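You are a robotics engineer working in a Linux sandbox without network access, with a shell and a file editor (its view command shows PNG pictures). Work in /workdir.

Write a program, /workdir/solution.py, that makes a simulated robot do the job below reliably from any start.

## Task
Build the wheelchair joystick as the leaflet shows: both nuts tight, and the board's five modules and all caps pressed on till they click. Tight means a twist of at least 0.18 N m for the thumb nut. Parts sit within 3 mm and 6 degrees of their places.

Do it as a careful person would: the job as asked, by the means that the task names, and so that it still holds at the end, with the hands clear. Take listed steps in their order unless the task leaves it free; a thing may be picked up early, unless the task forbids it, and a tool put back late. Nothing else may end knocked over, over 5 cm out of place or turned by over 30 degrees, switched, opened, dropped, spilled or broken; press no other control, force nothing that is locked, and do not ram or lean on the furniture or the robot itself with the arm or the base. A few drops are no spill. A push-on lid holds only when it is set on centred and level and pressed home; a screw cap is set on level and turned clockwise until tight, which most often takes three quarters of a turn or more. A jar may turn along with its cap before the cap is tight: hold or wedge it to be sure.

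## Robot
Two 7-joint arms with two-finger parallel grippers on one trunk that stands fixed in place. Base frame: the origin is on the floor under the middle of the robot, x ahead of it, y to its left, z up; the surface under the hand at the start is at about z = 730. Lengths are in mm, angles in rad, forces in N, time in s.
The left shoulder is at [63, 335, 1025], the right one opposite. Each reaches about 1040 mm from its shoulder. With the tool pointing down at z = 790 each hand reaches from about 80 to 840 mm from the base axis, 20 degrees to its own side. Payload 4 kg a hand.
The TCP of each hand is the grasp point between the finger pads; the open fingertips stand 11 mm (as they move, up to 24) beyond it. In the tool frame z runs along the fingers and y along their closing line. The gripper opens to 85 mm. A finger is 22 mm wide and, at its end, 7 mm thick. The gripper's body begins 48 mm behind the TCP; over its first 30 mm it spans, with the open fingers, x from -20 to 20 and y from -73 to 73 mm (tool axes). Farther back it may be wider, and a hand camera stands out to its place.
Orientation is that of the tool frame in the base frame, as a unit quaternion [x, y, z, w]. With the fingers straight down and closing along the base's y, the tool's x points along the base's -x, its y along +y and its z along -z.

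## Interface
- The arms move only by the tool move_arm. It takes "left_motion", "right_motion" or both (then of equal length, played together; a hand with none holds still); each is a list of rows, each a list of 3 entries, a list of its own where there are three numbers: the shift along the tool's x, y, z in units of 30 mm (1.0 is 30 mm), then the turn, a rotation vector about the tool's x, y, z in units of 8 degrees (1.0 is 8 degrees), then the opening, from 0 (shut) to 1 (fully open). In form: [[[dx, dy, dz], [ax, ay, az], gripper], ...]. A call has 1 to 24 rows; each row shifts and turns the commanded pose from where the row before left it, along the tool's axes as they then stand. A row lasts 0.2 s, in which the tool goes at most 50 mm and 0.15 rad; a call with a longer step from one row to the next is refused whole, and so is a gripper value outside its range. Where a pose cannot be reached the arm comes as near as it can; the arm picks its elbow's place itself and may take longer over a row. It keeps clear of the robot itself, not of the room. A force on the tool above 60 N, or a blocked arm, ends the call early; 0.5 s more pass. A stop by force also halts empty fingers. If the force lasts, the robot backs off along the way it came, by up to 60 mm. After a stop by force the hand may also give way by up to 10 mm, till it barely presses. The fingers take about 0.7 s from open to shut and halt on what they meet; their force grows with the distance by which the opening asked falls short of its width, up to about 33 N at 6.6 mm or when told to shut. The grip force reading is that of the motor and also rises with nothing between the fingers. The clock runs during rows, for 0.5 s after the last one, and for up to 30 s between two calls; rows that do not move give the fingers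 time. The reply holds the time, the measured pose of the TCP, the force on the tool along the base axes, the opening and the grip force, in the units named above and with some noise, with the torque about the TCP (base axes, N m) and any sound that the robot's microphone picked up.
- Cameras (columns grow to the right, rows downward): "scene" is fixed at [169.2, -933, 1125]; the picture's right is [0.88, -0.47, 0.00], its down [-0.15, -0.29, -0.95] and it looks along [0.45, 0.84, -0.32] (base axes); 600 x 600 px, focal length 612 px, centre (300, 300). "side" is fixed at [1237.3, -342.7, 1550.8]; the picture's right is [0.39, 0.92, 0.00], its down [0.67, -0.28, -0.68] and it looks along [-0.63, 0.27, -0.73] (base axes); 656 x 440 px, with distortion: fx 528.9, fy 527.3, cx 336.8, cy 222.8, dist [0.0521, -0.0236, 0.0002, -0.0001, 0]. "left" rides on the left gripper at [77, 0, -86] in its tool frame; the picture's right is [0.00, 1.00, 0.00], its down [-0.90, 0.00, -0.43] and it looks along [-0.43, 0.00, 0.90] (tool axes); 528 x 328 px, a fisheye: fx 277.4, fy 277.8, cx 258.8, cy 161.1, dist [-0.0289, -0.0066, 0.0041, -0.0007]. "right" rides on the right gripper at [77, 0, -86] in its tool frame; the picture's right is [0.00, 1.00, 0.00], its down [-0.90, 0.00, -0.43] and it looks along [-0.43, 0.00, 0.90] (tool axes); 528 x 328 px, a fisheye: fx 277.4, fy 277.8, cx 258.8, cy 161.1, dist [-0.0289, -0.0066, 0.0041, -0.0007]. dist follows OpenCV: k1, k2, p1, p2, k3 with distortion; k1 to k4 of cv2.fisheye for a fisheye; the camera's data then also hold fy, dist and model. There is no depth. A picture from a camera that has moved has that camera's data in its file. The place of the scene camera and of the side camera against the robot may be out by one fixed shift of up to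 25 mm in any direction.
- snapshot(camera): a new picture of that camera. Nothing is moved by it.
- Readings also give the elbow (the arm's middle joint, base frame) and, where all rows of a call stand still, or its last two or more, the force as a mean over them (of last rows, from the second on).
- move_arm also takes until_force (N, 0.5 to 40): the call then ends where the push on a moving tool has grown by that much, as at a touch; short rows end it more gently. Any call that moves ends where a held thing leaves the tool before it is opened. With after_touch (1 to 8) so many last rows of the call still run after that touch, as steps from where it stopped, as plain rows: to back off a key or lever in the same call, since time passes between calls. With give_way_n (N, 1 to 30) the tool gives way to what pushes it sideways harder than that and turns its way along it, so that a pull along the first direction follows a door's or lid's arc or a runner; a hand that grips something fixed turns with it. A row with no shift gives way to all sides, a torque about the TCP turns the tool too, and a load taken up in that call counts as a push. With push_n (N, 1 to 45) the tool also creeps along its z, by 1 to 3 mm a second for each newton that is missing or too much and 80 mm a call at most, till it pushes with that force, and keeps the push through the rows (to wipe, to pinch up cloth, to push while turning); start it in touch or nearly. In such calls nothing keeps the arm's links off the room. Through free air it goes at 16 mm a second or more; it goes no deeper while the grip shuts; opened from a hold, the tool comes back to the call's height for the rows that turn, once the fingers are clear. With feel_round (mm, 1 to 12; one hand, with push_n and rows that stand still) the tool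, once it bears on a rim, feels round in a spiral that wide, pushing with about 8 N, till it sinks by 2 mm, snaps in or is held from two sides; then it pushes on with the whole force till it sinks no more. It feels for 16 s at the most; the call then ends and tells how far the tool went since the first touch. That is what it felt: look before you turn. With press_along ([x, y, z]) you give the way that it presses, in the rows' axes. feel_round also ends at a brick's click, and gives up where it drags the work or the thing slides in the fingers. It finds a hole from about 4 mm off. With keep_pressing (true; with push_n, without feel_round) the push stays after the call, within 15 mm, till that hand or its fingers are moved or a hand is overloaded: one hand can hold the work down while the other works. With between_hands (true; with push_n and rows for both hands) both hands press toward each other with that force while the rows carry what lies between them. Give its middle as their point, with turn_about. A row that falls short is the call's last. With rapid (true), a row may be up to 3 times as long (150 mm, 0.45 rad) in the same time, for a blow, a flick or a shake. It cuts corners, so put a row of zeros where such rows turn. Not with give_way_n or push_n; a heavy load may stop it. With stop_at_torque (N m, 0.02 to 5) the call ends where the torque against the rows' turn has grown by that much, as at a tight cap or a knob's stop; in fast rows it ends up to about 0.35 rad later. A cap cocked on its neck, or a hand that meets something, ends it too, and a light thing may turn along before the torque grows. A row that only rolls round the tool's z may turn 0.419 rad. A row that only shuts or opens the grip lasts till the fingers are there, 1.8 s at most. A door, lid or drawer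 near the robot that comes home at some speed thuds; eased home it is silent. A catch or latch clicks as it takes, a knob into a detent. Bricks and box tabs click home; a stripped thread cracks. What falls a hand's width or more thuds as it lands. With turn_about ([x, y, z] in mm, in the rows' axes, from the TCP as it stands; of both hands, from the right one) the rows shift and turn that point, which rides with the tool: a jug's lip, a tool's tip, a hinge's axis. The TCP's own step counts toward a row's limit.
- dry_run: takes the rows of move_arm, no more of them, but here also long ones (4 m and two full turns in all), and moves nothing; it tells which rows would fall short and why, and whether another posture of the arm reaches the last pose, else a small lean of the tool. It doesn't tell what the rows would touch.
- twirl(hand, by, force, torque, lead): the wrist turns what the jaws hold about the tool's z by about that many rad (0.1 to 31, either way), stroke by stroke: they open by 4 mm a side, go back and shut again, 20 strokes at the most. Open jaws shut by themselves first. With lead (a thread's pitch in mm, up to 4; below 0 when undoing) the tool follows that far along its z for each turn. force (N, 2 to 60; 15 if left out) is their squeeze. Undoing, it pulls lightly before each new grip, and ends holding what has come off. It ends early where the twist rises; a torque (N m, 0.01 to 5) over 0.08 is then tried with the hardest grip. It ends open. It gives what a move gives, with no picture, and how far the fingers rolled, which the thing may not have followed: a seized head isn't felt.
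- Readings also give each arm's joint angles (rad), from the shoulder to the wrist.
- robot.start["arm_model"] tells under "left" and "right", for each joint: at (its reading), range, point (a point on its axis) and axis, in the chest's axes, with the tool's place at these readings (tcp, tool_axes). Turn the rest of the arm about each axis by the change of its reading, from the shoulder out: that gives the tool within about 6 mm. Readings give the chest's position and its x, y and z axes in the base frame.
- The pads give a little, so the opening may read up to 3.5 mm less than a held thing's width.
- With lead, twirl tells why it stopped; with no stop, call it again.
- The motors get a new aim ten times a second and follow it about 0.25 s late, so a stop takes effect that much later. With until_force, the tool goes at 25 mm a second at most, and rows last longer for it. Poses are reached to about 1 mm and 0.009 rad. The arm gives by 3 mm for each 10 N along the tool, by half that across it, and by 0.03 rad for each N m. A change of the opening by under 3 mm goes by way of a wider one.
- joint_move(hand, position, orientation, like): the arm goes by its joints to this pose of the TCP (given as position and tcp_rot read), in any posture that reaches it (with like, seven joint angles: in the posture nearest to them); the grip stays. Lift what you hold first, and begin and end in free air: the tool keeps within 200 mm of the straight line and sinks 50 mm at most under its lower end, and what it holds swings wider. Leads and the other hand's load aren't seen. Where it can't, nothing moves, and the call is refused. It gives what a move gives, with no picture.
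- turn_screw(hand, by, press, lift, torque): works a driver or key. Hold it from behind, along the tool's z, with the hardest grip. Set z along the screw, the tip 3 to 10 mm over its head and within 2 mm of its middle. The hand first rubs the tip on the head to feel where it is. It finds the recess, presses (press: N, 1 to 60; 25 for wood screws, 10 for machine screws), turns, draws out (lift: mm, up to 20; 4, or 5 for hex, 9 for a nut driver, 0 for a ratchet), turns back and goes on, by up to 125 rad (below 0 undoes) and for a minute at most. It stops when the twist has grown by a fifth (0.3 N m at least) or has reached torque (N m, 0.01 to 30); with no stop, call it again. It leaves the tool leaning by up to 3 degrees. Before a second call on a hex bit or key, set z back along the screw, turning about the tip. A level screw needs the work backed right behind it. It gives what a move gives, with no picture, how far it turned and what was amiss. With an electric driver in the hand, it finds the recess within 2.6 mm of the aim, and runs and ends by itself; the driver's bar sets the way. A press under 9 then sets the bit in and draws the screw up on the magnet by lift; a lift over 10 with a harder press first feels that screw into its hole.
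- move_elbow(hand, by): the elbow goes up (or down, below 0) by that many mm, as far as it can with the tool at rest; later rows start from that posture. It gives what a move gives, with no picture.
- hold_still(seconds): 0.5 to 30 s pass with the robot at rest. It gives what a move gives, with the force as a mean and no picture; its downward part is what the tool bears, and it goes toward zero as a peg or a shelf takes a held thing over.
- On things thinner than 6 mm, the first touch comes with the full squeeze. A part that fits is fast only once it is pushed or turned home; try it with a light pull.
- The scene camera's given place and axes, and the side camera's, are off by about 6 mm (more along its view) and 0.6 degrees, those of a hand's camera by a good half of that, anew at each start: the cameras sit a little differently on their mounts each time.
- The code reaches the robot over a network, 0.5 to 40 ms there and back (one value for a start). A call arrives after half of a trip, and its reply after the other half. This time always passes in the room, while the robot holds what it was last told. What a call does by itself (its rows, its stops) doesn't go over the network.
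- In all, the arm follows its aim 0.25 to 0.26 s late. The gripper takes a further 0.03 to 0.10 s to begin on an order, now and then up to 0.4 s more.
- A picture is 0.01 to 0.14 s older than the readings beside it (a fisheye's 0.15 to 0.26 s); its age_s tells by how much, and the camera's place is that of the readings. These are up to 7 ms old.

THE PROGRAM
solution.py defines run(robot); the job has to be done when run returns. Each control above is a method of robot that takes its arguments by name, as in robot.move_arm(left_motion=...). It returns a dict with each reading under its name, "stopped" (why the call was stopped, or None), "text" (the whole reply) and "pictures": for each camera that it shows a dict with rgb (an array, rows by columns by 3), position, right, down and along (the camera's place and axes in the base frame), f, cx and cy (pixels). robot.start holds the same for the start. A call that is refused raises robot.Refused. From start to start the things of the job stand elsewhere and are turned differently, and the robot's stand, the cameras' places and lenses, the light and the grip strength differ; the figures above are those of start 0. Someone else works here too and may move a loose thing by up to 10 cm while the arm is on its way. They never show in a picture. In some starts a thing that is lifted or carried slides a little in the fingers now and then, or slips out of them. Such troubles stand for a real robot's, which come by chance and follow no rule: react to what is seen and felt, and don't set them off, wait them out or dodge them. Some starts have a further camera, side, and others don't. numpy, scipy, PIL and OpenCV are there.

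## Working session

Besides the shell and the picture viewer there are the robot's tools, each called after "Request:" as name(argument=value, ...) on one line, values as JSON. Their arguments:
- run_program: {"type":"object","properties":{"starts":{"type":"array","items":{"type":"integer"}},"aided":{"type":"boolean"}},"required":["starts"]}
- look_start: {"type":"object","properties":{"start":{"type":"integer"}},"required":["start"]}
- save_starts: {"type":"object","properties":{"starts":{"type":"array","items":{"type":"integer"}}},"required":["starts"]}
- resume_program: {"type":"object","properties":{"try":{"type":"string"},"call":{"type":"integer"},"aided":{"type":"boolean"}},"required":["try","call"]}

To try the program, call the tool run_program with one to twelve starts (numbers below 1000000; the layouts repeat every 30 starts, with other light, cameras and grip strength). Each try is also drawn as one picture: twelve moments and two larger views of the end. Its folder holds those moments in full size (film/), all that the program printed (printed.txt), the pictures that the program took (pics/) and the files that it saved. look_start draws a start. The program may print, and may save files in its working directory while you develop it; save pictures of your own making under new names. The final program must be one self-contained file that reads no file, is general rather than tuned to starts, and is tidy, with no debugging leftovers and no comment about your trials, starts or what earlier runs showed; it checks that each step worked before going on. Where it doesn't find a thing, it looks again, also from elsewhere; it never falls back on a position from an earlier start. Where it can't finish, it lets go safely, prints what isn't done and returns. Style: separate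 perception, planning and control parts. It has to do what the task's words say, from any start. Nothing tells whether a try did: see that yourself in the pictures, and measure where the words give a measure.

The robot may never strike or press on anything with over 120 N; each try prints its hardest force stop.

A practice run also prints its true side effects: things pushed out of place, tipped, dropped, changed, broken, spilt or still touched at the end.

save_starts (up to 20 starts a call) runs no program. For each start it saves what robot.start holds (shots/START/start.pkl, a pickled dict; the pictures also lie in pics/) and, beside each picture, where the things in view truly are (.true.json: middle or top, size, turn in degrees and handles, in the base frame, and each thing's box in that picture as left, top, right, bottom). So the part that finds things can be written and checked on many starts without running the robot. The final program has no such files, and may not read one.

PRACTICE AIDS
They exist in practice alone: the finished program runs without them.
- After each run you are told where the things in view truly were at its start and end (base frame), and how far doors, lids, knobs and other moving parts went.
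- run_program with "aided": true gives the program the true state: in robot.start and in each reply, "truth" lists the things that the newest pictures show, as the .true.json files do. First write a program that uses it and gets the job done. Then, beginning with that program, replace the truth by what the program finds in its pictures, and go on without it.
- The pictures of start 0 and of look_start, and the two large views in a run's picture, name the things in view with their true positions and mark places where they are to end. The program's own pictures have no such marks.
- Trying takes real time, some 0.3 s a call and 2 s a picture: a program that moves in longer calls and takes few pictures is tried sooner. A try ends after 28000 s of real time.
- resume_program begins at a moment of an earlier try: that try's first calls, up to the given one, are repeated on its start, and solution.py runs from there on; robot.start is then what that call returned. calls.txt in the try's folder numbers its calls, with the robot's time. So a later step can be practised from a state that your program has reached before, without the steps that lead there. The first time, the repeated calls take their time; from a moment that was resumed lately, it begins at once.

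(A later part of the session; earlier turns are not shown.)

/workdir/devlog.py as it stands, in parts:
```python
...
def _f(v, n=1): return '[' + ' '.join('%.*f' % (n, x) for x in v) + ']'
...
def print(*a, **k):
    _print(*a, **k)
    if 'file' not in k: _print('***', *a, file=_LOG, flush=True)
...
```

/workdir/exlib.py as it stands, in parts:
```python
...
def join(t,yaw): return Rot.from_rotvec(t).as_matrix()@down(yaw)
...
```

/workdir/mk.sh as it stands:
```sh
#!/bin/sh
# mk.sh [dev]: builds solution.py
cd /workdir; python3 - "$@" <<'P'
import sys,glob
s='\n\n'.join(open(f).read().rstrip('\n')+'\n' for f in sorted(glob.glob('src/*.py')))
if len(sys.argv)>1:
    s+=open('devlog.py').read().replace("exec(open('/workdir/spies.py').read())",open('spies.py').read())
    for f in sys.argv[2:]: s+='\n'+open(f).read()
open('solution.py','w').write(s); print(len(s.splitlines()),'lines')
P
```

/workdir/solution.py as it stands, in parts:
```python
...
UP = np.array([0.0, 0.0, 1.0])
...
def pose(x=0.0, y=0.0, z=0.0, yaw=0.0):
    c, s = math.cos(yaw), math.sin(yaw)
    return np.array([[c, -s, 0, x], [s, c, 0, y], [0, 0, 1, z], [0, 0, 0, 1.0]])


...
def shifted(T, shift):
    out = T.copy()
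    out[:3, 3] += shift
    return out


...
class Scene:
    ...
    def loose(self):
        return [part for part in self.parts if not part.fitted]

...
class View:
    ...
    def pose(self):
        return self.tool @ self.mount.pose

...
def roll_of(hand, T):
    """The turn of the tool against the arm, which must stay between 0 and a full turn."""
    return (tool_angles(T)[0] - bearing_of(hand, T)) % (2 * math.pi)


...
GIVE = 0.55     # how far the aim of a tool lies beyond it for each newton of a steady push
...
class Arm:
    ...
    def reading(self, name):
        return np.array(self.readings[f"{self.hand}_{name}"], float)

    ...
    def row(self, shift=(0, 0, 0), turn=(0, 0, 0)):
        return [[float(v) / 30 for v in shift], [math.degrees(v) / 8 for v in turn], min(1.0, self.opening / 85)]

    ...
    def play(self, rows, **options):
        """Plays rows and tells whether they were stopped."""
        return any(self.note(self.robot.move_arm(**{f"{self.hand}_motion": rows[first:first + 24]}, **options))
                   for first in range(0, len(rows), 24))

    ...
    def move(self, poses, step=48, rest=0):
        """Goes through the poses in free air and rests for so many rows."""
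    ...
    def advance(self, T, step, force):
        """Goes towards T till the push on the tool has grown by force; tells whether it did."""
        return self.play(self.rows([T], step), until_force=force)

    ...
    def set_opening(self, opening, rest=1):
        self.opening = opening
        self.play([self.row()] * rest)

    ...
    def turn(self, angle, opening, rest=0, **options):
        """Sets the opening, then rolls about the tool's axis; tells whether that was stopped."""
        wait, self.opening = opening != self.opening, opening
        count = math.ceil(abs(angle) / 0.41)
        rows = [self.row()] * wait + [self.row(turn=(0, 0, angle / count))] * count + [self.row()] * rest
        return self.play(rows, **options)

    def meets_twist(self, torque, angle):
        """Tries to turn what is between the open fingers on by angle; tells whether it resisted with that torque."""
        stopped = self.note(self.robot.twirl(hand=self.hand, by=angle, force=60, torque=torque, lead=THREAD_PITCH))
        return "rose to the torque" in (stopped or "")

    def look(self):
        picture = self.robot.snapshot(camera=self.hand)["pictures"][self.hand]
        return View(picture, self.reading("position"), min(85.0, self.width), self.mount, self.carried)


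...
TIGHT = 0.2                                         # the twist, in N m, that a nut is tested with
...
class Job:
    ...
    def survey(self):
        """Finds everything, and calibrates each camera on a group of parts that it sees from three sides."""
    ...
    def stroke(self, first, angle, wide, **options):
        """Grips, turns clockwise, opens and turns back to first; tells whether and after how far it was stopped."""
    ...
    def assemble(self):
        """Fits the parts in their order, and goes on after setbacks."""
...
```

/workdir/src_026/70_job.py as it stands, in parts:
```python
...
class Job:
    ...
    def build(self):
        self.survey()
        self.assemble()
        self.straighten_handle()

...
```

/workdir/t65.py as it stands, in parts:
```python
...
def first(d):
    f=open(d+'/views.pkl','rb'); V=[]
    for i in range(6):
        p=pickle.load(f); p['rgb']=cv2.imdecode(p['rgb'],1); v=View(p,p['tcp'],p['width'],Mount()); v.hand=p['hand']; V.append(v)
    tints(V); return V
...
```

```bash
cd /workdir && cp solution.py solution_026.py && cat > x7.py <<'E'
# nut margin experiment (aided)
def _tighten(self, first, stroke, wide):
    arm = self.arm; second = _S.setdefault('nuts', 0); _S['nuts'] += 1
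    def yaw(tag):
        arm.look(); t = [t for t in _S['truth'] if 'nut' in t['name'] and math.dist(t['centre'][:2], arm.pose[:2, 3]) < 10]
        b = [t for t in _S['truth'] if 'base' in t['name']]
        print('XX %s yaw %s base %s %s w%.1f' % (tag, t[0]['yaw'] if t else None, b[0]['yaw'] if b else None, b[0]['centre'][:2] if b else None, arm.width)); return t
    def back(w=wide, to=None):
        arm.turn(roll_of(arm.hand, arm.pose) - roll_of(arm.hand, first) or 0.01, w, rest=1); arm.move([first if to is None else to], 5, rest=1)
    def rows(step, n): return [arm.row(turn=(0, 0, step))] * n
    def turned(): return roll_of(arm.hand, first) - roll_of(arm.hand, arm.pose)
    print('XX strength %.1f' % arm.strength, yaw('stopped'))
    if not second:
        for tq in (0.08, 0.11, 0.14, 0.17, 0.2, 0.23):
            arm.set_opening(0, 2); t0 = arm.reading('wrist_torque')[2]
            st = arm.play(rows(0.03, 24), stop_at_torque=tq); a = turned(); T = arm.reading('wrist_torque')[2]; back()
            yaw('slow %.2f %s turned %.2f T0 %.2f T %.2f' % (tq, st, a, t0, T))
    for k in range(4):
        for _ in range(3): self.stroke(first, min(stroke, 2.4), wide)
        yaw('fast')
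    ok = arm.meets_twist(TIGHT, min(stroke, 1.2)); arm.move([first], 5, rest=1); yaw('twirl %s' % ok)
    up = shifted(first, UP * 16); back(wide, up)
    for push in (20, 28, 36, 44, 44):
        arm.set_opening(11 if not second else 15, 2); arm.advance(shifted(up, -UP * 10), 2, 3); z = arm.pose[2, 3] - first[2, 3]
        arm.play([arm.row()] * 5 + rows(0.1, 6), push_n=push); T = arm.reading('wrist_torque')[2]
        tag = 'top %d z %.1f %.1f T%.2f F%s e%s w%.1f turned %.2f' % (push, z, arm.pose[2, 3] - first[2, 3], T, _f(arm.reading('wrist_force')), _f((arm.pose - first)[:2, 3]), arm.width, turned())
        arm.play([arm.row((0, 0, -GIVE * push))]); arm.move([shifted(arm.pose, UP * (up[2, 3] - arm.pose[2, 3]))], 5); back(wide, up); yaw(tag)
    back()
    for tq in (0.2, 0.23, 0.26):
        ok = arm.meets_twist(tq, min(stroke, 1.2)); arm.move([first], 5, rest=1); yaw('twirl %.2f %s' % (tq, ok))
    return True
Job.tighten = _tighten
def _build(self):
    self.survey(); sc = self.scene; loose = sc.loose
    def waiting():
        if _sys._getframe(1).f_code.co_name == 'assemble': return [p for p in loose() if p is sc.base or p.name in ('stick unit', 'cover') or p.thread]
        return loose()
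    sc.loose = waiting
    self.assemble()
Job.build = _build
E
./mk.sh dev x7.py
```

```text
2551 lines
```

Request:
run_program(starts=[455,466,73,75], aided=true)

```text
start 455: the program ran to its end; ended at 799 s after 400 calls; force stops 0; side effects: none; picture: runs/027_start455/film.png
truly, at the start (base frame, mm): joystick base middle [503.0, 45.0, 760.0], turned -109.0 degrees; stick unit middle [392.0, 36.0, 777.0], turned 30.0 degrees; centring cone middle [632.0, -2.0, 736.0], turned -41.0 degrees; stick gaiter middle [661.0, -302.0, 745.0], turned 9.0 degrees; gaiter ring middle [576.0, -166.0, 735.0], turned 100.0 degrees; goalpost handle middle [571.0, -361.0, 748.0], turned -112.0 degrees; circuit board middle [523.0, 250.0, 748.0], turned -102.0 degrees; joystick cover middle [694.0, 273.0, 752.0], turned -88.0 degrees; handle cap middle [376.0, -243.0, 739.0], turned -107.0 degrees; plug-in fuse middle [541.0, 492.0, 739.0], turned 177.0 degrees; radio module middle [735.0, 87.0, 740.0], turned -99.0 degrees; buzzer middle [789.0, 280.0, 738.0], turned -32.0 degrees; relay middle [520.0, 401.0, 739.0], turned -50.0 degrees; display middle [411.0, 342.0, 744.0], turned 21.0 degrees; thumb nut middle [553.0, -255.0, 737.0], turned -118.0 degrees; thumb nut middle [744.0, -76.0, 737.0], turned -78.0 degrees
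truly, at the end (base frame, mm): joystick base middle [502.0, 47.0, 760.0], turned -110.0 degrees; stick unit middle [522.0, 98.0, 787.0], turned 69.0 degrees; centring cone middle [632.0, -2.0, 736.0], turned -41.0 degrees; stick gaiter middle [661.0, -302.0, 745.0], turned 9.0 degrees; gaiter ring middle [576.0, -166.0, 735.0], turned 100.0 degrees; goalpost handle middle [571.0, -361.0, 748.0], turned -112.0 degrees; circuit board middle [523.0, 250.0, 748.0], turned -102.0 degrees; joystick cover middle [503.0, 46.0, 762.0], turned -110.0 degrees; handle cap middle [376.0, -243.0, 739.0], turned -107.0 degrees; plug-in fuse middle [541.0, 492.0, 739.0], turned 177.0 degrees; radio module middle [735.0, 87.0, 740.0], turned -99.0 degrees; buzzer middle [789.0, 280.0, 738.0], turned -32.0 degrees; relay middle [520.0, 401.0, 739.0], turned -50.0 degrees; display middle [411.0, 342.0, 744.0], turned 21.0 degrees; thumb nut middle [467.0, -48.0, 785.0], turned -108.0 degrees; thumb nut middle [538.0, 143.0, 785.0], turned -7.0 degrees
09.0 [504.0, 44.0] w33.6
XX slow 0.23 True turned 0.18 T0 -0.01 T -0.04 yaw -98.0 base -109.0 [504.0, 44.0] w33.6
XX fast yaw -104.0 base -110.0 [503.0, 44.0] w33.5
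XX fast yaw -105.0 base -110.0 [503.0, 44.0] w33.9
XX fast yaw -106.0 base -110.0 [502.0, 44.0] w33.8
XX fast yaw -107.0 base -110.0 [502.0, 44.0] w33.6
XX twirl True yaw -107.0 base -110.0 [502.0, 44.0] w33.5
XX top 20 z 10.2 10.2 T0.13 F[-0.6 -5.2 18.8] e[3.1 -1.6] w11.5 turned 0.59 yaw -107.0 base -110.0 [502.0, 44.0] w33.5
XX top 28 z 10.3 10.3 T0.27 F[-2.4 -8.0 29.6] e[2.4 -1.7] w11.9 turned 0.59 yaw -107.0 base -110.0 [502.0, 44.0] w33.5
XX top 36 z 10.2 10.2 T0.25 F[-0.3 -9.7 36.3] e[2.8 -1.9] w12.3 turned 0.59 yaw -107.0 base -110.0 [502.0, 44.0] w33.7
XX top 44 z 10.1 10.0 T0.30 F[-2.6 -9.5 45.4] e[4.3 -0.3] w12.4 turned 0.59 yaw -107.0 base -110.0 [502.0, 44.0] w33.6
XX top 44 z 10.1 10.2 T0.38 F[-0.3 -11.7 45.2] e[4.3 -2.1] w13.8 turned 0.59 yaw -107.0 base -110.0 [502.0, 44.0] w33.1
XX twirl 0.20 True yaw -107.0 base -110.0 [502.0, 44.0] w33.5
XX twirl 0.23 False yaw -108.0 base -110.0 [502.0, 44.0] w33.6
XX twirl 0.26 True yaw -108.0 base -110.0 [502.0, 44.0] w33.5
Fitted the first thumb nut.
XX stopped yaw 10.0 base -111.0 [503.0, 45.0] w33.5
XX strength 22.3 [{'name': 'thumb nut', 'centre': [538.0, 141.0, 785.0], 'size': [26.0, 26.0, 14.0], 'yaw': 10.0, 'tilt': 0, 'foot_top_z': [778.0, 792.0]}]
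XX fast yaw -3.0 base -110.0 [502.0, 46.0] w33.7
XX fast yaw -5.0 base -111.0 [503.0, 46.0] w32.7
XX fast yaw -6.0 base -111.0 [503.0, 46.0] w32.8
XX fast yaw -7.0 base -111.0 [503.0, 47.0] w32.7
XX twirl True yaw -7.0 base -111.0 [503.0, 47.0] w33.6
XX top 20 z 10.3 10.0 T0.18 F[-4.6 -2.3 21.7] e[0.2 -3.8] w15.6 turned 0.59 yaw -7.0 base -111.0 [503.0, 47.0] w33.8
XX top 28 z 10.0 9.8 T0.20 F[-8.8 -2.6 28.1] e[-0.0 -4.5] w17.1 turned 0.60 yaw -7.0 base -111.0 [503.0, 47.0] w33.3
XX top 36 z 10.1 10.0 T0.25 F[-9.0 -1.1 32.9] e[-0.1 -3.9] w16.5 turned 0.59 yaw -7.0 base -111.0 [503.0, 47.0] w33.0
XX top 44 z 10.0 9.8 T0.38 F[-11.5 -3.4 44.8] e[-0.2 -4.0] w16.7 turned 0.59 yaw -7.0 base -111.0 [503.0, 47.0] w33.5
XX top 44 z 10.1 9.6 T0.37 F[-11.8 -2.9 44.6] e[-0.4 -3.5] w17.1 turned 0.58 yaw -7.0 base -111.0 [503.0, 47.0] w33.5
XX twirl 0.20 True yaw -7.0 base -111.0 [503.0, 47.0] w33.5
XX twirl 0.23 True yaw -7.0 base -111.0 [502.0, 47.0] w33.6
XX twirl 0.26 False yaw -7.0 base -110.0 [502.0, 47.0] w33.5
Fitted the second thumb nut.
The joystick is built.
time 798 calls 400 pics 64 cpu 27

start 466: the program ran to its end; ended at 779 s after 384 calls; force stops 0; side effects: none; picture: runs/027_start466/film.png
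truly, at the start (base frame, mm): joystick base middle [422.0, -101.0, 760.0], turned 172.0 degrees; stick unit middle [326.0, 302.0, 777.0], turned 100.0 degrees; centring cone middle [383.0, 99.0, 736.0], turned 20.0 degrees; stick gaiter middle [590.0, 74.0, 745.0], turned -50.0 degrees; gaiter ring middle [654.0, -245.0, 735.0], turned 163.0 degrees; goalpost handle middle [482.0, -342.0, 748.0], turned -54.0 degrees; circuit board middle [429.0, 311.0, 748.0], turned -91.0 degrees; joystick cover middle [561.0, 300.0, 752.0], turned 78.0 degrees; handle cap middle [266.0, -243.0, 739.0], turned -166.0 degrees; plug-in fuse middle [454.0, 18.0, 739.0], turned -116.0 degrees; radio module middle [341.0, 119.0, 740.0], turned 101.0 degrees; buzzer middle [417.0, 462.0, 738.0], turned 140.0 degrees; relay middle [358.0, 154.0, 739.0], turned -178.0 degrees; display middle [526.0, 140.0, 744.0], turned 92.0 degrees; thumb nut middle [413.0, -7.0, 737.0], turned -175.0 degrees; thumb nut middle [636.0, -388.0, 737.0], turned -113.0 degrees
truly, at the end (base frame, mm): joystick base middle [421.0, -100.0, 760.0], turned 172.0 degrees; stick unit middle [475.0, -109.0, 787.0], turned 81.0 degrees; centring cone middle [383.0, 99.0, 736.0], turned 20.0 degrees; stick gaiter middle [590.0, 74.0, 745.0], turned -50.0 degrees; gaiter ring middle [654.0, -245.0, 735.0], turned 163.0 degrees; goalpost handle middle [482.0, -342.0, 748.0], turned -54.0 degrees; circuit board middle [429.0, 311.0, 748.0], turned -91.0 degrees; joystick cover middle [422.0, -101.0, 762.0], turned 172.0 degrees; handle cap middle [266.0, -243.0, 739.0], turned -166.0 degrees; plug-in fuse middle [454.0, 18.0, 739.0], turned -116.0 degrees; radio module middle [341.0, 119.0, 740.0], turned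 101.0 degrees; buzzer middle [417.0, 462.0, 738.0], turned 140.0 degrees; relay middle [358.0, 154.0, 739.0], turned -178.0 degrees; display middle [526.0, 140.0, 744.0], turned 92.0 degrees; thumb nut middle [522.0, -115.0, 785.0], turned 118.0 degrees; thumb nut middle [320.0, -85.0, 785.0], turned -77.0 degrees
1.0, -101.0] w33.7
XX slow 0.23 True turned 0.30 T0 0.03 T -0.01 yaw -67.0 base 172.0 [421.0, -101.0] w33.5
XX fast yaw -72.0 base 173.0 [421.0, -101.0] w33.4
XX fast yaw -73.0 base 173.0 [421.0, -101.0] w33.7
XX fast yaw -74.0 base 172.0 [421.0, -101.0] w33.5
XX fast yaw -75.0 base 172.0 [421.0, -101.0] w33.8
XX twirl True yaw -75.0 base 172.0 [421.0, -101.0] w33.6
XX top 20 z 9.9 9.9 T0.05 F[-0.3 -3.4 20.4] e[0.3 -0.2] w11.3 turned 0.60 yaw -75.0 base 172.0 [421.0, -101.0] w33.5
XX top 28 z 10.2 10.0 T0.19 F[1.1 -2.1 30.1] e[1.6 2.1] w10.9 turned 0.60 yaw -76.0 base 172.0 [421.0, -101.0] w33.4
XX top 36 z 10.0 10.0 T0.31 F[1.5 -6.2 37.5] e[2.5 -0.8] w11.3 turned 0.60 yaw -76.0 base 172.0 [421.0, -101.0] w33.6
XX top 44 z 10.1 9.9 T0.30 F[1.4 -7.6 44.9] e[1.4 1.5] w12.2 turned 0.59 yaw -76.0 base 172.0 [421.0, -101.0] w33.6
XX top 44 z 10.0 9.9 T0.27 F[0.5 -8.7 45.7] e[2.0 -0.8] w12.3 turned 0.59 yaw -76.0 base 172.0 [421.0, -101.0] w33.6
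XX twirl 0.20 False yaw -76.0 base 172.0 [421.0, -101.0] w33.0
XX twirl 0.23 True yaw -76.0 base 172.0 [421.0, -101.0] w33.7
XX twirl 0.26 False yaw -77.0 base 172.0 [421.0, -101.0] w33.1
Fitted the first thumb nut.
XX stopped yaw 132.0 base 172.0 [421.0, -100.0] w33.8
XX strength 22.4 [{'name': 'thumb nut', 'centre': [522.0, -114.0, 785.0], 'size': [26.0, 26.0, 14.0], 'yaw': 132.0, 'tilt': 0, 'foot_top_z': [778.0, 792.0]}]
XX fast yaw 121.0 base 172.0 [421.0, -101.0] w34.0
XX fast yaw 120.0 base 172.0 [421.0, -101.0] w34.0
XX fast yaw 119.0 base 172.0 [421.0, -100.0] w33.9
XX fast yaw 119.0 base 172.0 [421.0, -100.0] w33.9
XX twirl True yaw 119.0 base 172.0 [421.0, -100.0] w33.5
XX top 20 z 10.1 10.2 T0.06 F[0.6 -3.3 19.8] e[4.8 0.6] w15.3 turned 0.60 yaw 119.0 base 172.0 [421.0, -100.0] w33.4
XX top 28 z 10.1 9.9 T0.17 F[-3.7 -4.8 28.1] e[3.1 -0.9] w16.5 turned 0.59 yaw 119.0 base 172.0 [421.0, -100.0] w33.7
XX top 36 z 10.1 9.8 T0.12 F[-0.5 -5.4 34.9] e[6.2 0.8] w16.4 turned 0.60 yaw 119.0 base 172.0 [421.0, -100.0] w33.5
XX top 44 z 10.2 9.9 T0.25 F[0.5 -3.2 44.4] e[6.4 1.7] w17.2 turned 0.61 yaw 119.0 base 172.0 [421.0, -100.0] w33.6
XX top 44 z 10.0 9.5 T0.24 F[2.2 -5.4 41.9] e[6.0 -0.7] w17.6 turned 0.60 yaw 118.0 base 172.0 [421.0, -100.0] w33.6
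XX twirl 0.20 True yaw 118.0 base 172.0 [421.0, -100.0] w33.4
XX twirl 0.23 True yaw 118.0 base 172.0 [421.0, -100.0] w33.5
XX twirl 0.26 True yaw 118.0 base 172.0 [421.0, -100.0] w33.6
Fitted the second thumb nut.
The joystick is built.
time 779 calls 384 pics 62 cpu 25

start 73: the program ran to its end; ended at 802 s after 384 calls; force stops 0; side effects: none; picture: runs/027_start73/film.png
truly, at the start (base frame, mm): joystick base middle [492.0, 12.0, 760.0], turned -82.0 degrees; stick unit middle [408.0, 242.0, 777.0], turned 139.0 degrees; centring cone middle [645.0, 202.0, 736.0], turned -170.0 degrees; stick gaiter middle [590.0, -124.0, 745.0], turned 14.0 degrees; gaiter ring middle [389.0, -33.0, 735.0], turned -117.0 degrees; goalpost handle middle [516.0, -307.0, 748.0], turned -99.0 degrees; circuit board middle [400.0, 359.0, 748.0], turned -60.0 degrees; joystick cover middle [616.0, 361.0, 752.0], turned -81.0 degrees; handle cap middle [406.0, -161.0, 739.0], turned 47.0 degrees; plug-in fuse middle [583.0, 209.0, 739.0], turned 109.0 degrees; radio module middle [509.0, 431.0, 740.0], turned -41.0 degrees; buzzer middle [482.0, 480.0, 738.0], turned -42.0 degrees; relay middle [344.0, 221.0, 739.0], turned -147.0 degrees; display middle [367.0, 499.0, 744.0], turned 83.0 degrees; thumb nut middle [589.0, -205.0, 737.0], turned 100.0 degrees; thumb nut middle [639.0, -222.0, 737.0], turned 83.0 degrees
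truly, at the end (base frame, mm): joystick base middle [490.0, 11.0, 760.0], turned -83.0 degrees; stick unit middle [482.0, 65.0, 787.0], turned -173.0 degrees; centring cone middle [645.0, 202.0, 736.0], turned -170.0 degrees; stick gaiter middle [590.0, -124.0, 745.0], turned 14.0 degrees; gaiter ring middle [389.0, -33.0, 735.0], turned -117.0 degrees; goalpost handle middle [516.0, -307.0, 748.0], turned -99.0 degrees; circuit board middle [400.0, 359.0, 748.0], turned -60.0 degrees; joystick cover middle [490.0, 11.0, 762.0], turned -82.0 degrees; handle cap middle [406.0, -161.0, 739.0], turned 47.0 degrees; plug-in fuse middle [583.0, 209.0, 739.0], turned 109.0 degrees; radio module middle [509.0, 431.0, 740.0], turned -41.0 degrees; buzzer middle [482.0, 480.0, 738.0], turned -42.0 degrees; relay middle [344.0, 221.0, 739.0], turned -147.0 degrees; display middle [367.0, 499.0, 744.0], turned 83.0 degrees; thumb nut middle [477.0, 112.0, 785.0], turned 65.0 degrees; thumb nut middle [503.0, -90.0, 785.0], turned 75.0 degrees
slow 0.20 True turned 0.03 T0 -0.03 T -0.09 yaw 82.0 base -82.0 [492.0, 11.0] w33.6
XX slow 0.23 True turned 0.04 T0 0.06 T -0.15 yaw 82.0 base -82.0 [492.0, 11.0] w33.6
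XX fast yaw 77.0 base -83.0 [491.0, 11.0] w33.9
XX fast yaw 77.0 base -83.0 [491.0, 11.0] w33.9
XX fast yaw 76.0 base -83.0 [491.0, 11.0] w33.8
XX fast yaw 75.0 base -83.0 [491.0, 11.0] w34.2
XX twirl True yaw 75.0 base -83.0 [491.0, 11.0] w33.8
XX top 20 z 10.6 10.5 T0.18 F[0.1 -6.6 20.3] e[3.6 -2.5] w11.5 turned 0.59 yaw 75.0 base -83.0 [491.0, 11.0] w33.8
XX top 28 z 10.5 10.4 T0.15 F[-0.4 -9.1 30.4] e[2.4 -2.5] w12.4 turned 0.59 yaw 75.0 base -83.0 [491.0, 11.0] w34.0
XX top 36 z 10.3 10.4 T0.27 F[-0.2 -10.0 36.1] e[3.3 -2.7] w12.3 turned 0.60 yaw 75.0 base -83.0 [491.0, 11.0] w33.5
XX top 44 z 10.6 10.4 T0.35 F[-3.6 -12.3 44.6] e[3.2 -3.3] w13.2 turned 0.59 yaw 75.0 base -83.0 [491.0, 11.0] w33.5
XX top 44 z 10.4 10.3 T0.35 F[-3.9 -11.8 45.6] e[3.6 -2.7] w13.3 turned 0.58 yaw 74.0 base -83.0 [491.0, 11.0] w33.8
XX twirl 0.20 True yaw 74.0 base -83.0 [491.0, 11.0] w33.5
XX twirl 0.23 True yaw 74.0 base -83.0 [491.0, 11.0] w33.6
XX twirl 0.26 False yaw 74.0 base -83.0 [491.0, 11.0] w33.7
Fitted the first thumb nut.
XX stopped yaw 78.0 base -83.0 [490.0, 11.0] w33.5
XX strength 21.7 [{'name': 'thumb nut', 'centre': [477.0, 112.0, 785.0], 'size': [26.0, 26.0, 14.0], 'yaw': 78.0, 'tilt': 0, 'foot_top_z': [778.0, 792.0]}]
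XX fast yaw 69.0 base -83.0 [490.0, 11.0] w34.1
XX fast yaw 68.0 base -83.0 [490.0, 11.0] w34.0
XX fast yaw 67.0 base -83.0 [490.0, 11.0] w33.9
XX fast yaw 66.0 base -83.0 [490.0, 11.0] w34.0
XX twirl True yaw 66.0 base -83.0 [490.0, 11.0] w33.4
XX top 20 z 11.0 11.0 T0.15 F[0.5 -7.4 21.3] e[4.2 -2.2] w15.2 turned 0.59 yaw 66.0 base -83.0 [490.0, 11.0] w33.7
XX top 28 z 11.0 10.9 T0.25 F[1.0 -8.0 29.0] e[5.2 -1.4] w15.4 turned 0.60 yaw 66.0 base -83.0 [490.0, 11.0] w33.3
XX top 36 z 11.0 11.0 T0.31 F[1.0 -10.0 37.3] e[5.7 -1.9] w15.4 turned 0.59 yaw 66.0 base -83.0 [490.0, 11.0] w33.4
XX top 44 z 11.1 10.8 T0.40 F[-0.8 -14.6 45.7] e[5.1 -2.6] w17.4 turned 0.58 yaw 66.0 base -83.0 [490.0, 11.0] w33.5
XX top 44 z 11.0 10.8 T0.44 F[-2.8 -14.2 44.0] e[5.4 -2.7] w17.1 turned 0.59 yaw 66.0 base -83.0 [490.0, 11.0] w34.6
XX twirl 0.20 True yaw 66.0 base -83.0 [490.0, 11.0] w33.6
XX twirl 0.23 True yaw 66.0 base -83.0 [490.0, 11.0] w33.5
XX twirl 0.26 True yaw 65.0 base -83.0 [490.0, 11.0] w33.9
Fitted the second thumb nut.
The joystick is built.
time 802 calls 384 pics 62 cpu 25

start 75: the program ran to its end; ended at 792 s after 395 calls; force stops 0; side effects: none; picture: runs/027_start75/film.png
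truly, at the start (base frame, mm): joystick base middle [562.0, -78.0, 760.0], turned 10.0 degrees; stick unit middle [352.0, -9.0, 777.0], turned 177.0 degrees; centring cone middle [417.0, 290.0, 736.0], turned 166.0 degrees; stick gaiter middle [469.0, -595.0, 745.0], turned 20.0 degrees; gaiter ring middle [528.0, -290.0, 735.0], turned 3.0 degrees; goalpost handle middle [488.0, -206.0, 748.0], turned 119.0 degrees; circuit board middle [518.0, 168.0, 748.0], turned -78.0 degrees; joystick cover middle [630.0, 156.0, 752.0], turned -100.0 degrees; handle cap middle [770.0, -403.0, 739.0], turned -164.0 degrees; plug-in fuse middle [397.0, 55.0, 739.0], turned 0.0 degrees; radio module middle [367.0, 328.0, 740.0], turned 137.0 degrees; buzzer middle [459.0, 13.0, 738.0], turned -71.0 degrees; relay middle [427.0, 124.0, 739.0], turned -70.0 degrees; display middle [390.0, 193.0, 744.0], turned 92.0 degrees; thumb nut middle [595.0, -212.0, 737.0], turned -17.0 degrees; thumb nut middle [358.0, -181.0, 737.0], turned 94.0 degrees
truly, at the end (base frame, mm): joystick base middle [561.0, -78.0, 760.0], turned 9.0 degrees; stick unit middle [507.0, -87.0, 787.0], turned -171.0 degrees; centring cone middle [417.0, 290.0, 736.0], turned 166.0 degrees; stick gaiter middle [469.0, -595.0, 745.0], turned 20.0 degrees; gaiter ring middle [528.0, -290.0, 735.0], turned 3.0 degrees; goalpost handle middle [488.0, -206.0, 748.0], turned 119.0 degrees; circuit board middle [518.0, 168.0, 748.0], turned -78.0 degrees; joystick cover middle [561.0, -77.0, 762.0], turned 9.0 degrees; handle cap middle [770.0, -403.0, 739.0], turned -164.0 degrees; plug-in fuse middle [397.0, 55.0, 739.0], turned 0.0 degrees; radio module middle [367.0, 328.0, 740.0], turned 137.0 degrees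; buzzer middle [459.0, 13.0, 738.0], turned -71.0 degrees; relay middle [427.0, 124.0, 739.0], turned -70.0 degrees; display middle [390.0, 193.0, 744.0], turned 92.0 degrees; thumb nut middle [661.0, -63.0, 785.0], turned -32.0 degrees; thumb nut middle [460.0, -94.0, 785.0], turned 26.0 degrees
8.0] w34.3
XX slow 0.20 True turned 0.14 T0 -0.02 T -0.04 yaw -18.0 base 10.0 [563.0, -78.0] w34.3
XX slow 0.23 True turned 0.18 T0 0.03 T 0.00 yaw -20.0 base 10.0 [563.0, -78.0] w34.1
XX fast yaw -27.0 base 10.0 [563.0, -78.0] w33.7
XX fast yaw -29.0 base 10.0 [563.0, -78.0] w33.8
XX fast yaw -30.0 base 9.0 [562.0, -78.0] w33.8
XX fast yaw -31.0 base 9.0 [562.0, -78.0] w34.1
XX twirl True yaw -31.0 base 9.0 [562.0, -78.0] w34.1
XX top 20 z 10.7 10.7 T0.17 F[-2.1 -7.0 20.7] e[4.2 -2.6] w11.7 turned 0.59 yaw -31.0 base 9.0 [562.0, -78.0] w33.5
XX top 28 z 10.8 10.8 T0.22 F[-3.4 -7.8 29.7] e[4.9 -4.0] w12.2 turned 0.59 yaw -31.0 base 9.0 [562.0, -78.0] w34.4
XX top 36 z 10.8 10.5 T0.30 F[-7.9 -11.5 37.2] e[3.6 -4.5] w13.2 turned 0.59 yaw -31.0 base 9.0 [562.0, -78.0] w34.7
XX top 44 z 10.7 10.9 T0.42 F[-7.1 -11.3 43.1] e[4.9 -4.3] w13.8 turned 0.59 yaw -31.0 base 9.0 [562.0, -78.0] w34.4
XX top 44 z 11.0 10.7 T0.37 F[-8.1 -10.9 45.9] e[3.5 -3.9] w13.7 turned 0.59 yaw -31.0 base 9.0 [562.0, -78.0] w33.6
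XX twirl 0.20 True yaw -31.0 base 9.0 [562.0, -78.0] w34.4
XX twirl 0.23 True yaw -31.0 base 9.0 [562.0, -78.0] w34.4
XX twirl 0.26 False yaw -32.0 base 9.0 [562.0, -78.0] w34.1
Fitted the first thumb nut.
XX stopped yaw 52.0 base 9.0 [561.0, -78.0] w34.6
XX strength 21.6 [{'name': 'thumb nut', 'centre': [461.0, -94.0, 785.0], 'size': [26.0, 26.0, 14.0], 'yaw': 52.0, 'tilt': 0, 'foot_top_z': [778.0, 792.0]}]
XX fast yaw 30.0 base 9.0 [561.0, -78.0] w33.6
XX fast yaw 28.0 base 9.0 [561.0, -78.0] w33.7
XX fast yaw 28.0 base 9.0 [561.0, -78.0] w34.1
XX fast yaw 27.0 base 9.0 [561.0, -78.0] w33.9
XX twirl True yaw 27.0 base 9.0 [561.0, -78.0] w33.9
XX top 20 z 10.6 10.3 T0.19 F[-2.0 -2.6 19.4] e[2.0 0.4] w15.4 turned 0.59 yaw 27.0 base 9.0 [561.0, -78.0] w33.6
XX top 28 z 10.5 10.3 T0.17 F[-3.4 -3.2 27.5] e[2.0 1.1] w15.9 turned 0.59 yaw 27.0 base 9.0 [561.0, -78.0] w33.5
XX top 36 z 10.5 9.9 T0.11 F[-2.4 -4.2 33.7] e[3.3 1.2] w16.9 turned 0.60 yaw 27.0 base 9.0 [561.0, -78.0] w33.6
XX top 44 z 10.6 9.2 T0.15 F[0.3 -10.5 41.7] e[6.0 -1.1] w19.0 turned 0.60 yaw 27.0 base 9.0 [561.0, -78.0] w34.3
XX top 44 z 10.4 10.0 T0.01 F[-0.5 -5.2 41.8] e[3.8 1.1] w15.6 turned 0.60 yaw 27.0 base 9.0 [561.0, -78.0] w34.6
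XX twirl 0.20 False yaw 26.0 base 9.0 [561.0, -78.0] w34.1
XX twirl 0.23 True yaw 26.0 base 9.0 [561.0, -78.0] w33.9
XX twirl 0.26 False yaw 26.0 base 9.0 [561.0, -78.0] w33.9
Fitted the second thumb nut.
The joystick is built.
time 792 calls 395 pics 62 cpu 26
```

```bash
cd /workdir && cp solution_026.py solution.py && for s in 455 466 73 75; do echo == $s; grep "XX" runs/027_start$s/printed.txt | head -13 | cut -c1-120; done
```

```text
== 455
XX stopped yaw -89.0 base -109.0 [504.0, 44.0] w33.7
XX strength 22.5 [{'name': 'thumb nut', 'centre': [470.0, -52.0, 785.0], 'size': [26.0, 26.0, 14.0], 'yaw': -89.0, 'tilt
XX slow 0.08 True turned 0.00 T0 -0.03 T -0.05 yaw -89.0 base -109.0 [504.0, 44.0] w33.5
XX slow 0.11 True turned 0.01 T0 0.02 T -0.06 yaw -90.0 base -109.0 [504.0, 44.0] w33.7
XX slow 0.14 True turned 0.02 T0 0.04 T -0.07 yaw -91.0 base -109.0 [504.0, 44.0] w33.7
XX slow 0.17 True turned 0.04 T0 -0.01 T -0.01 yaw -93.0 base -109.0 [504.0, 44.0] w33.6
XX slow 0.20 True turned 0.10 T0 -0.05 T 0.00 yaw -95.0 base -109.0 [504.0, 44.0] w33.6
XX slow 0.23 True turned 0.18 T0 -0.01 T -0.04 yaw -98.0 base -109.0 [504.0, 44.0] w33.6
XX fast yaw -104.0 base -110.0 [503.0, 44.0] w33.5
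XX fast yaw -105.0 base -110.0 [503.0, 44.0] w33.9
XX fast yaw -106.0 base -110.0 [502.0, 44.0] w33.8
XX fast yaw -107.0 base -110.0 [502.0, 44.0] w33.6
XX twirl True yaw -107.0 base -110.0 [502.0, 44.0] w33.5
== 466
XX stopped yaw -44.0 base 173.0 [421.0, -101.0] w33.4
XX strength 22.3 [{'name': 'thumb nut', 'centre': [320.0, -88.0, 785.0], 'size': [26.0, 26.0, 14.0], 'yaw': -44.0, 'tilt
XX slow 0.08 True turned 0.22 T0 0.05 T -0.06 yaw -57.0 base 173.0 [421.0, -101.0] w34.0
XX slow 0.11 True turned 0.07 T0 -0.05 T -0.02 yaw -58.0 base 173.0 [421.0, -101.0] w33.6
XX slow 0.14 True turned 0.13 T0 -0.04 T -0.11 yaw -60.0 base 173.0 [421.0, -101.0] w33.9
XX slow 0.17 True turned 0.19 T0 -0.01 T -0.11 yaw -63.0 base 172.0 [421.0, -101.0] w33.5
XX slow 0.20 True turned 0.23 T0 0.00 T -0.10 yaw -65.0 base 172.0 [421.0, -101.0] w33.7
XX slow 0.23 True turned 0.30 T0 0.03 T -0.01 yaw -67.0 base 172.0 [421.0, -101.0] w33.5
XX fast yaw -72.0 base 173.0 [421.0, -101.0] w33.4
XX fast yaw -73.0 base 173.0 [421.0, -101.0] w33.7
XX fast yaw -74.0 base 172.0 [421.0, -101.0] w33.5
XX fast yaw -75.0 base 172.0 [421.0, -101.0] w33.8
XX twirl True yaw -75.0 base 172.0 [421.0, -101.0] w33.6
== 73
XX stopped yaw 89.0 base -82.0 [492.0, 11.0] w33.4
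XX strength 21.5 [{'name': 'thumb nut', 'centre': [506.0, -90.0, 785.0], 'size': [26.0, 26.0, 14.0], 'yaw': 89.0, 'tilt'
XX slow 0.08 True turned -0.00 T0 0.04 T -0.02 yaw 87.0 base -82.0 [492.0, 11.0] w33.4
XX slow 0.11 True turned 0.03 T0 0.04 T -0.03 yaw 85.0 base -82.0 [492.0, 11.0] w33.3
XX slow 0.14 True turned 0.00 T0 0.00 T -0.12 yaw 84.0 base -82.0 [492.0, 11.0] w33.6
XX slow 0.17 True turned 0.02 T0 0.11 T -0.14 yaw 82.0 base -82.0 [492.0, 11.0] w33.6
XX slow 0.20 True turned 0.03 T0 -0.03 T -0.09 yaw 82.0 base -82.0 [492.0, 11.0] w33.6
XX slow 0.23 True turned 0.04 T0 0.06 T -0.15 yaw 82.0 base -82.0 [492.0, 11.0] w33.6
XX fast yaw 77.0 base -83.0 [491.0, 11.0] w33.9
XX fast yaw 77.0 base -83.0 [491.0, 11.0] w33.9
XX fast yaw 76.0 base -83.0 [491.0, 11.0] w33.8
XX fast yaw 75.0 base -83.0 [491.0, 11.0] w34.2
XX twirl True yaw 75.0 base -83.0 [491.0, 11.0] w33.8
== 75
XX stopped yaw -12.0 base 10.0 [563.0, -78.0] w34.4
XX strength 21.6 [{'name': 'thumb nut', 'centre': [663.0, -60.0, 785.0], 'size': [26.0, 26.0, 14.0], 'yaw': -12.0, 'tilt
XX slow 0.08 True turned 0.00 T0 0.05 T -0.09 yaw -12.0 base 10.0 [563.0, -78.0] w34.2
XX slow 0.11 True turned 0.02 T0 -0.04 T -0.06 yaw -13.0 base 10.0 [563.0, -78.0] w34.7
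XX slow 0.14 True turned 0.03 T0 -0.03 T -0.06 yaw -14.0 base 10.0 [563.0, -78.0] w34.3
XX slow 0.17 True turned 0.09 T0 -0.05 T -0.12 yaw -17.0 base 10.0 [563.0, -78.0] w34.3
XX slow 0.20 True turned 0.14 T0 -0.02 T -0.04 yaw -18.0 base 10.0 [563.0, -78.0] w34.3
XX slow 0.23 True turned 0.18 T0 0.03 T 0.00 yaw -20.0 base 10.0 [563.0, -78.0] w34.1
XX fast yaw -27.0 base 10.0 [563.0, -78.0] w33.7
XX fast yaw -29.0 base 10.0 [563.0, -78.0] w33.8
XX fast yaw -30.0 base 9.0 [562.0, -78.0] w33.8
XX fast yaw -31.0 base 9.0 [562.0, -78.0] w34.1
XX twirl True yaw -31.0 base 9.0 [562.0, -78.0] w34.1
```

```bash
cd /workdir
cat > x8.py <<'E'
# nut test experiment (aided)
def _tighten(self, first, stroke, wide):
    arm = self.arm
    def yaw(tag):
        arm.look(); t = [t for t in _S['truth'] if 'nut' in t['name'] and math.dist(t['centre'][:2], arm.pose[:2, 3]) < 10]
        print('XX %s yaw %s' % (tag, t[0]['yaw'] if t else None))
    def turned(): return roll_of(arm.hand, first) - roll_of(arm.hand, arm.pose)
    def test(step, n, tq):
        arm.opening = 0
        st = arm.play([arm.row()] + [arm.row(turn=(0, 0, step))] * n, stop_at_torque=tq); a = turned()
        arm.turn(-a or 0.01, wide)
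        return '%.2f' % a if st else '--'
    yaw('stopped, strength %.1f stroke %.1f' % (arm.strength, stroke))
    yaw('slow 0.21 ' + test(0.05, 22, 0.21))
    for _ in range(8): self.stroke(first, min(stroke, 2.4), wide)
    yaw('fast')
    for step, n in ((0.05, 22), (0.1, int(min(stroke, 2.2) / 0.1)), (0.4, int(min(stroke, 2.4) / 0.4))):
        yaw('step %.2f ' % step + ' | '.join('%.2f: ' % tq + ' '.join(test(step, n, tq) for _ in range(3)) for tq in (0.21, 0.24, 0.27, 0.3)))
    return True
Job.tighten = _tighten
def _build(self):
    self.survey(); sc = self.scene; loose = sc.loose
    def waiting():
        if _sys._getframe(1).f_code.co_name == 'assemble': return [p for p in loose() if p is sc.base or p.name in ('stick unit', 'cover') or p.thread]
        return loose()
    sc.loose = waiting
    self.assemble()
Job.build = _build
E
./mk.sh dev x8.py
```

```text
2539 lines
```

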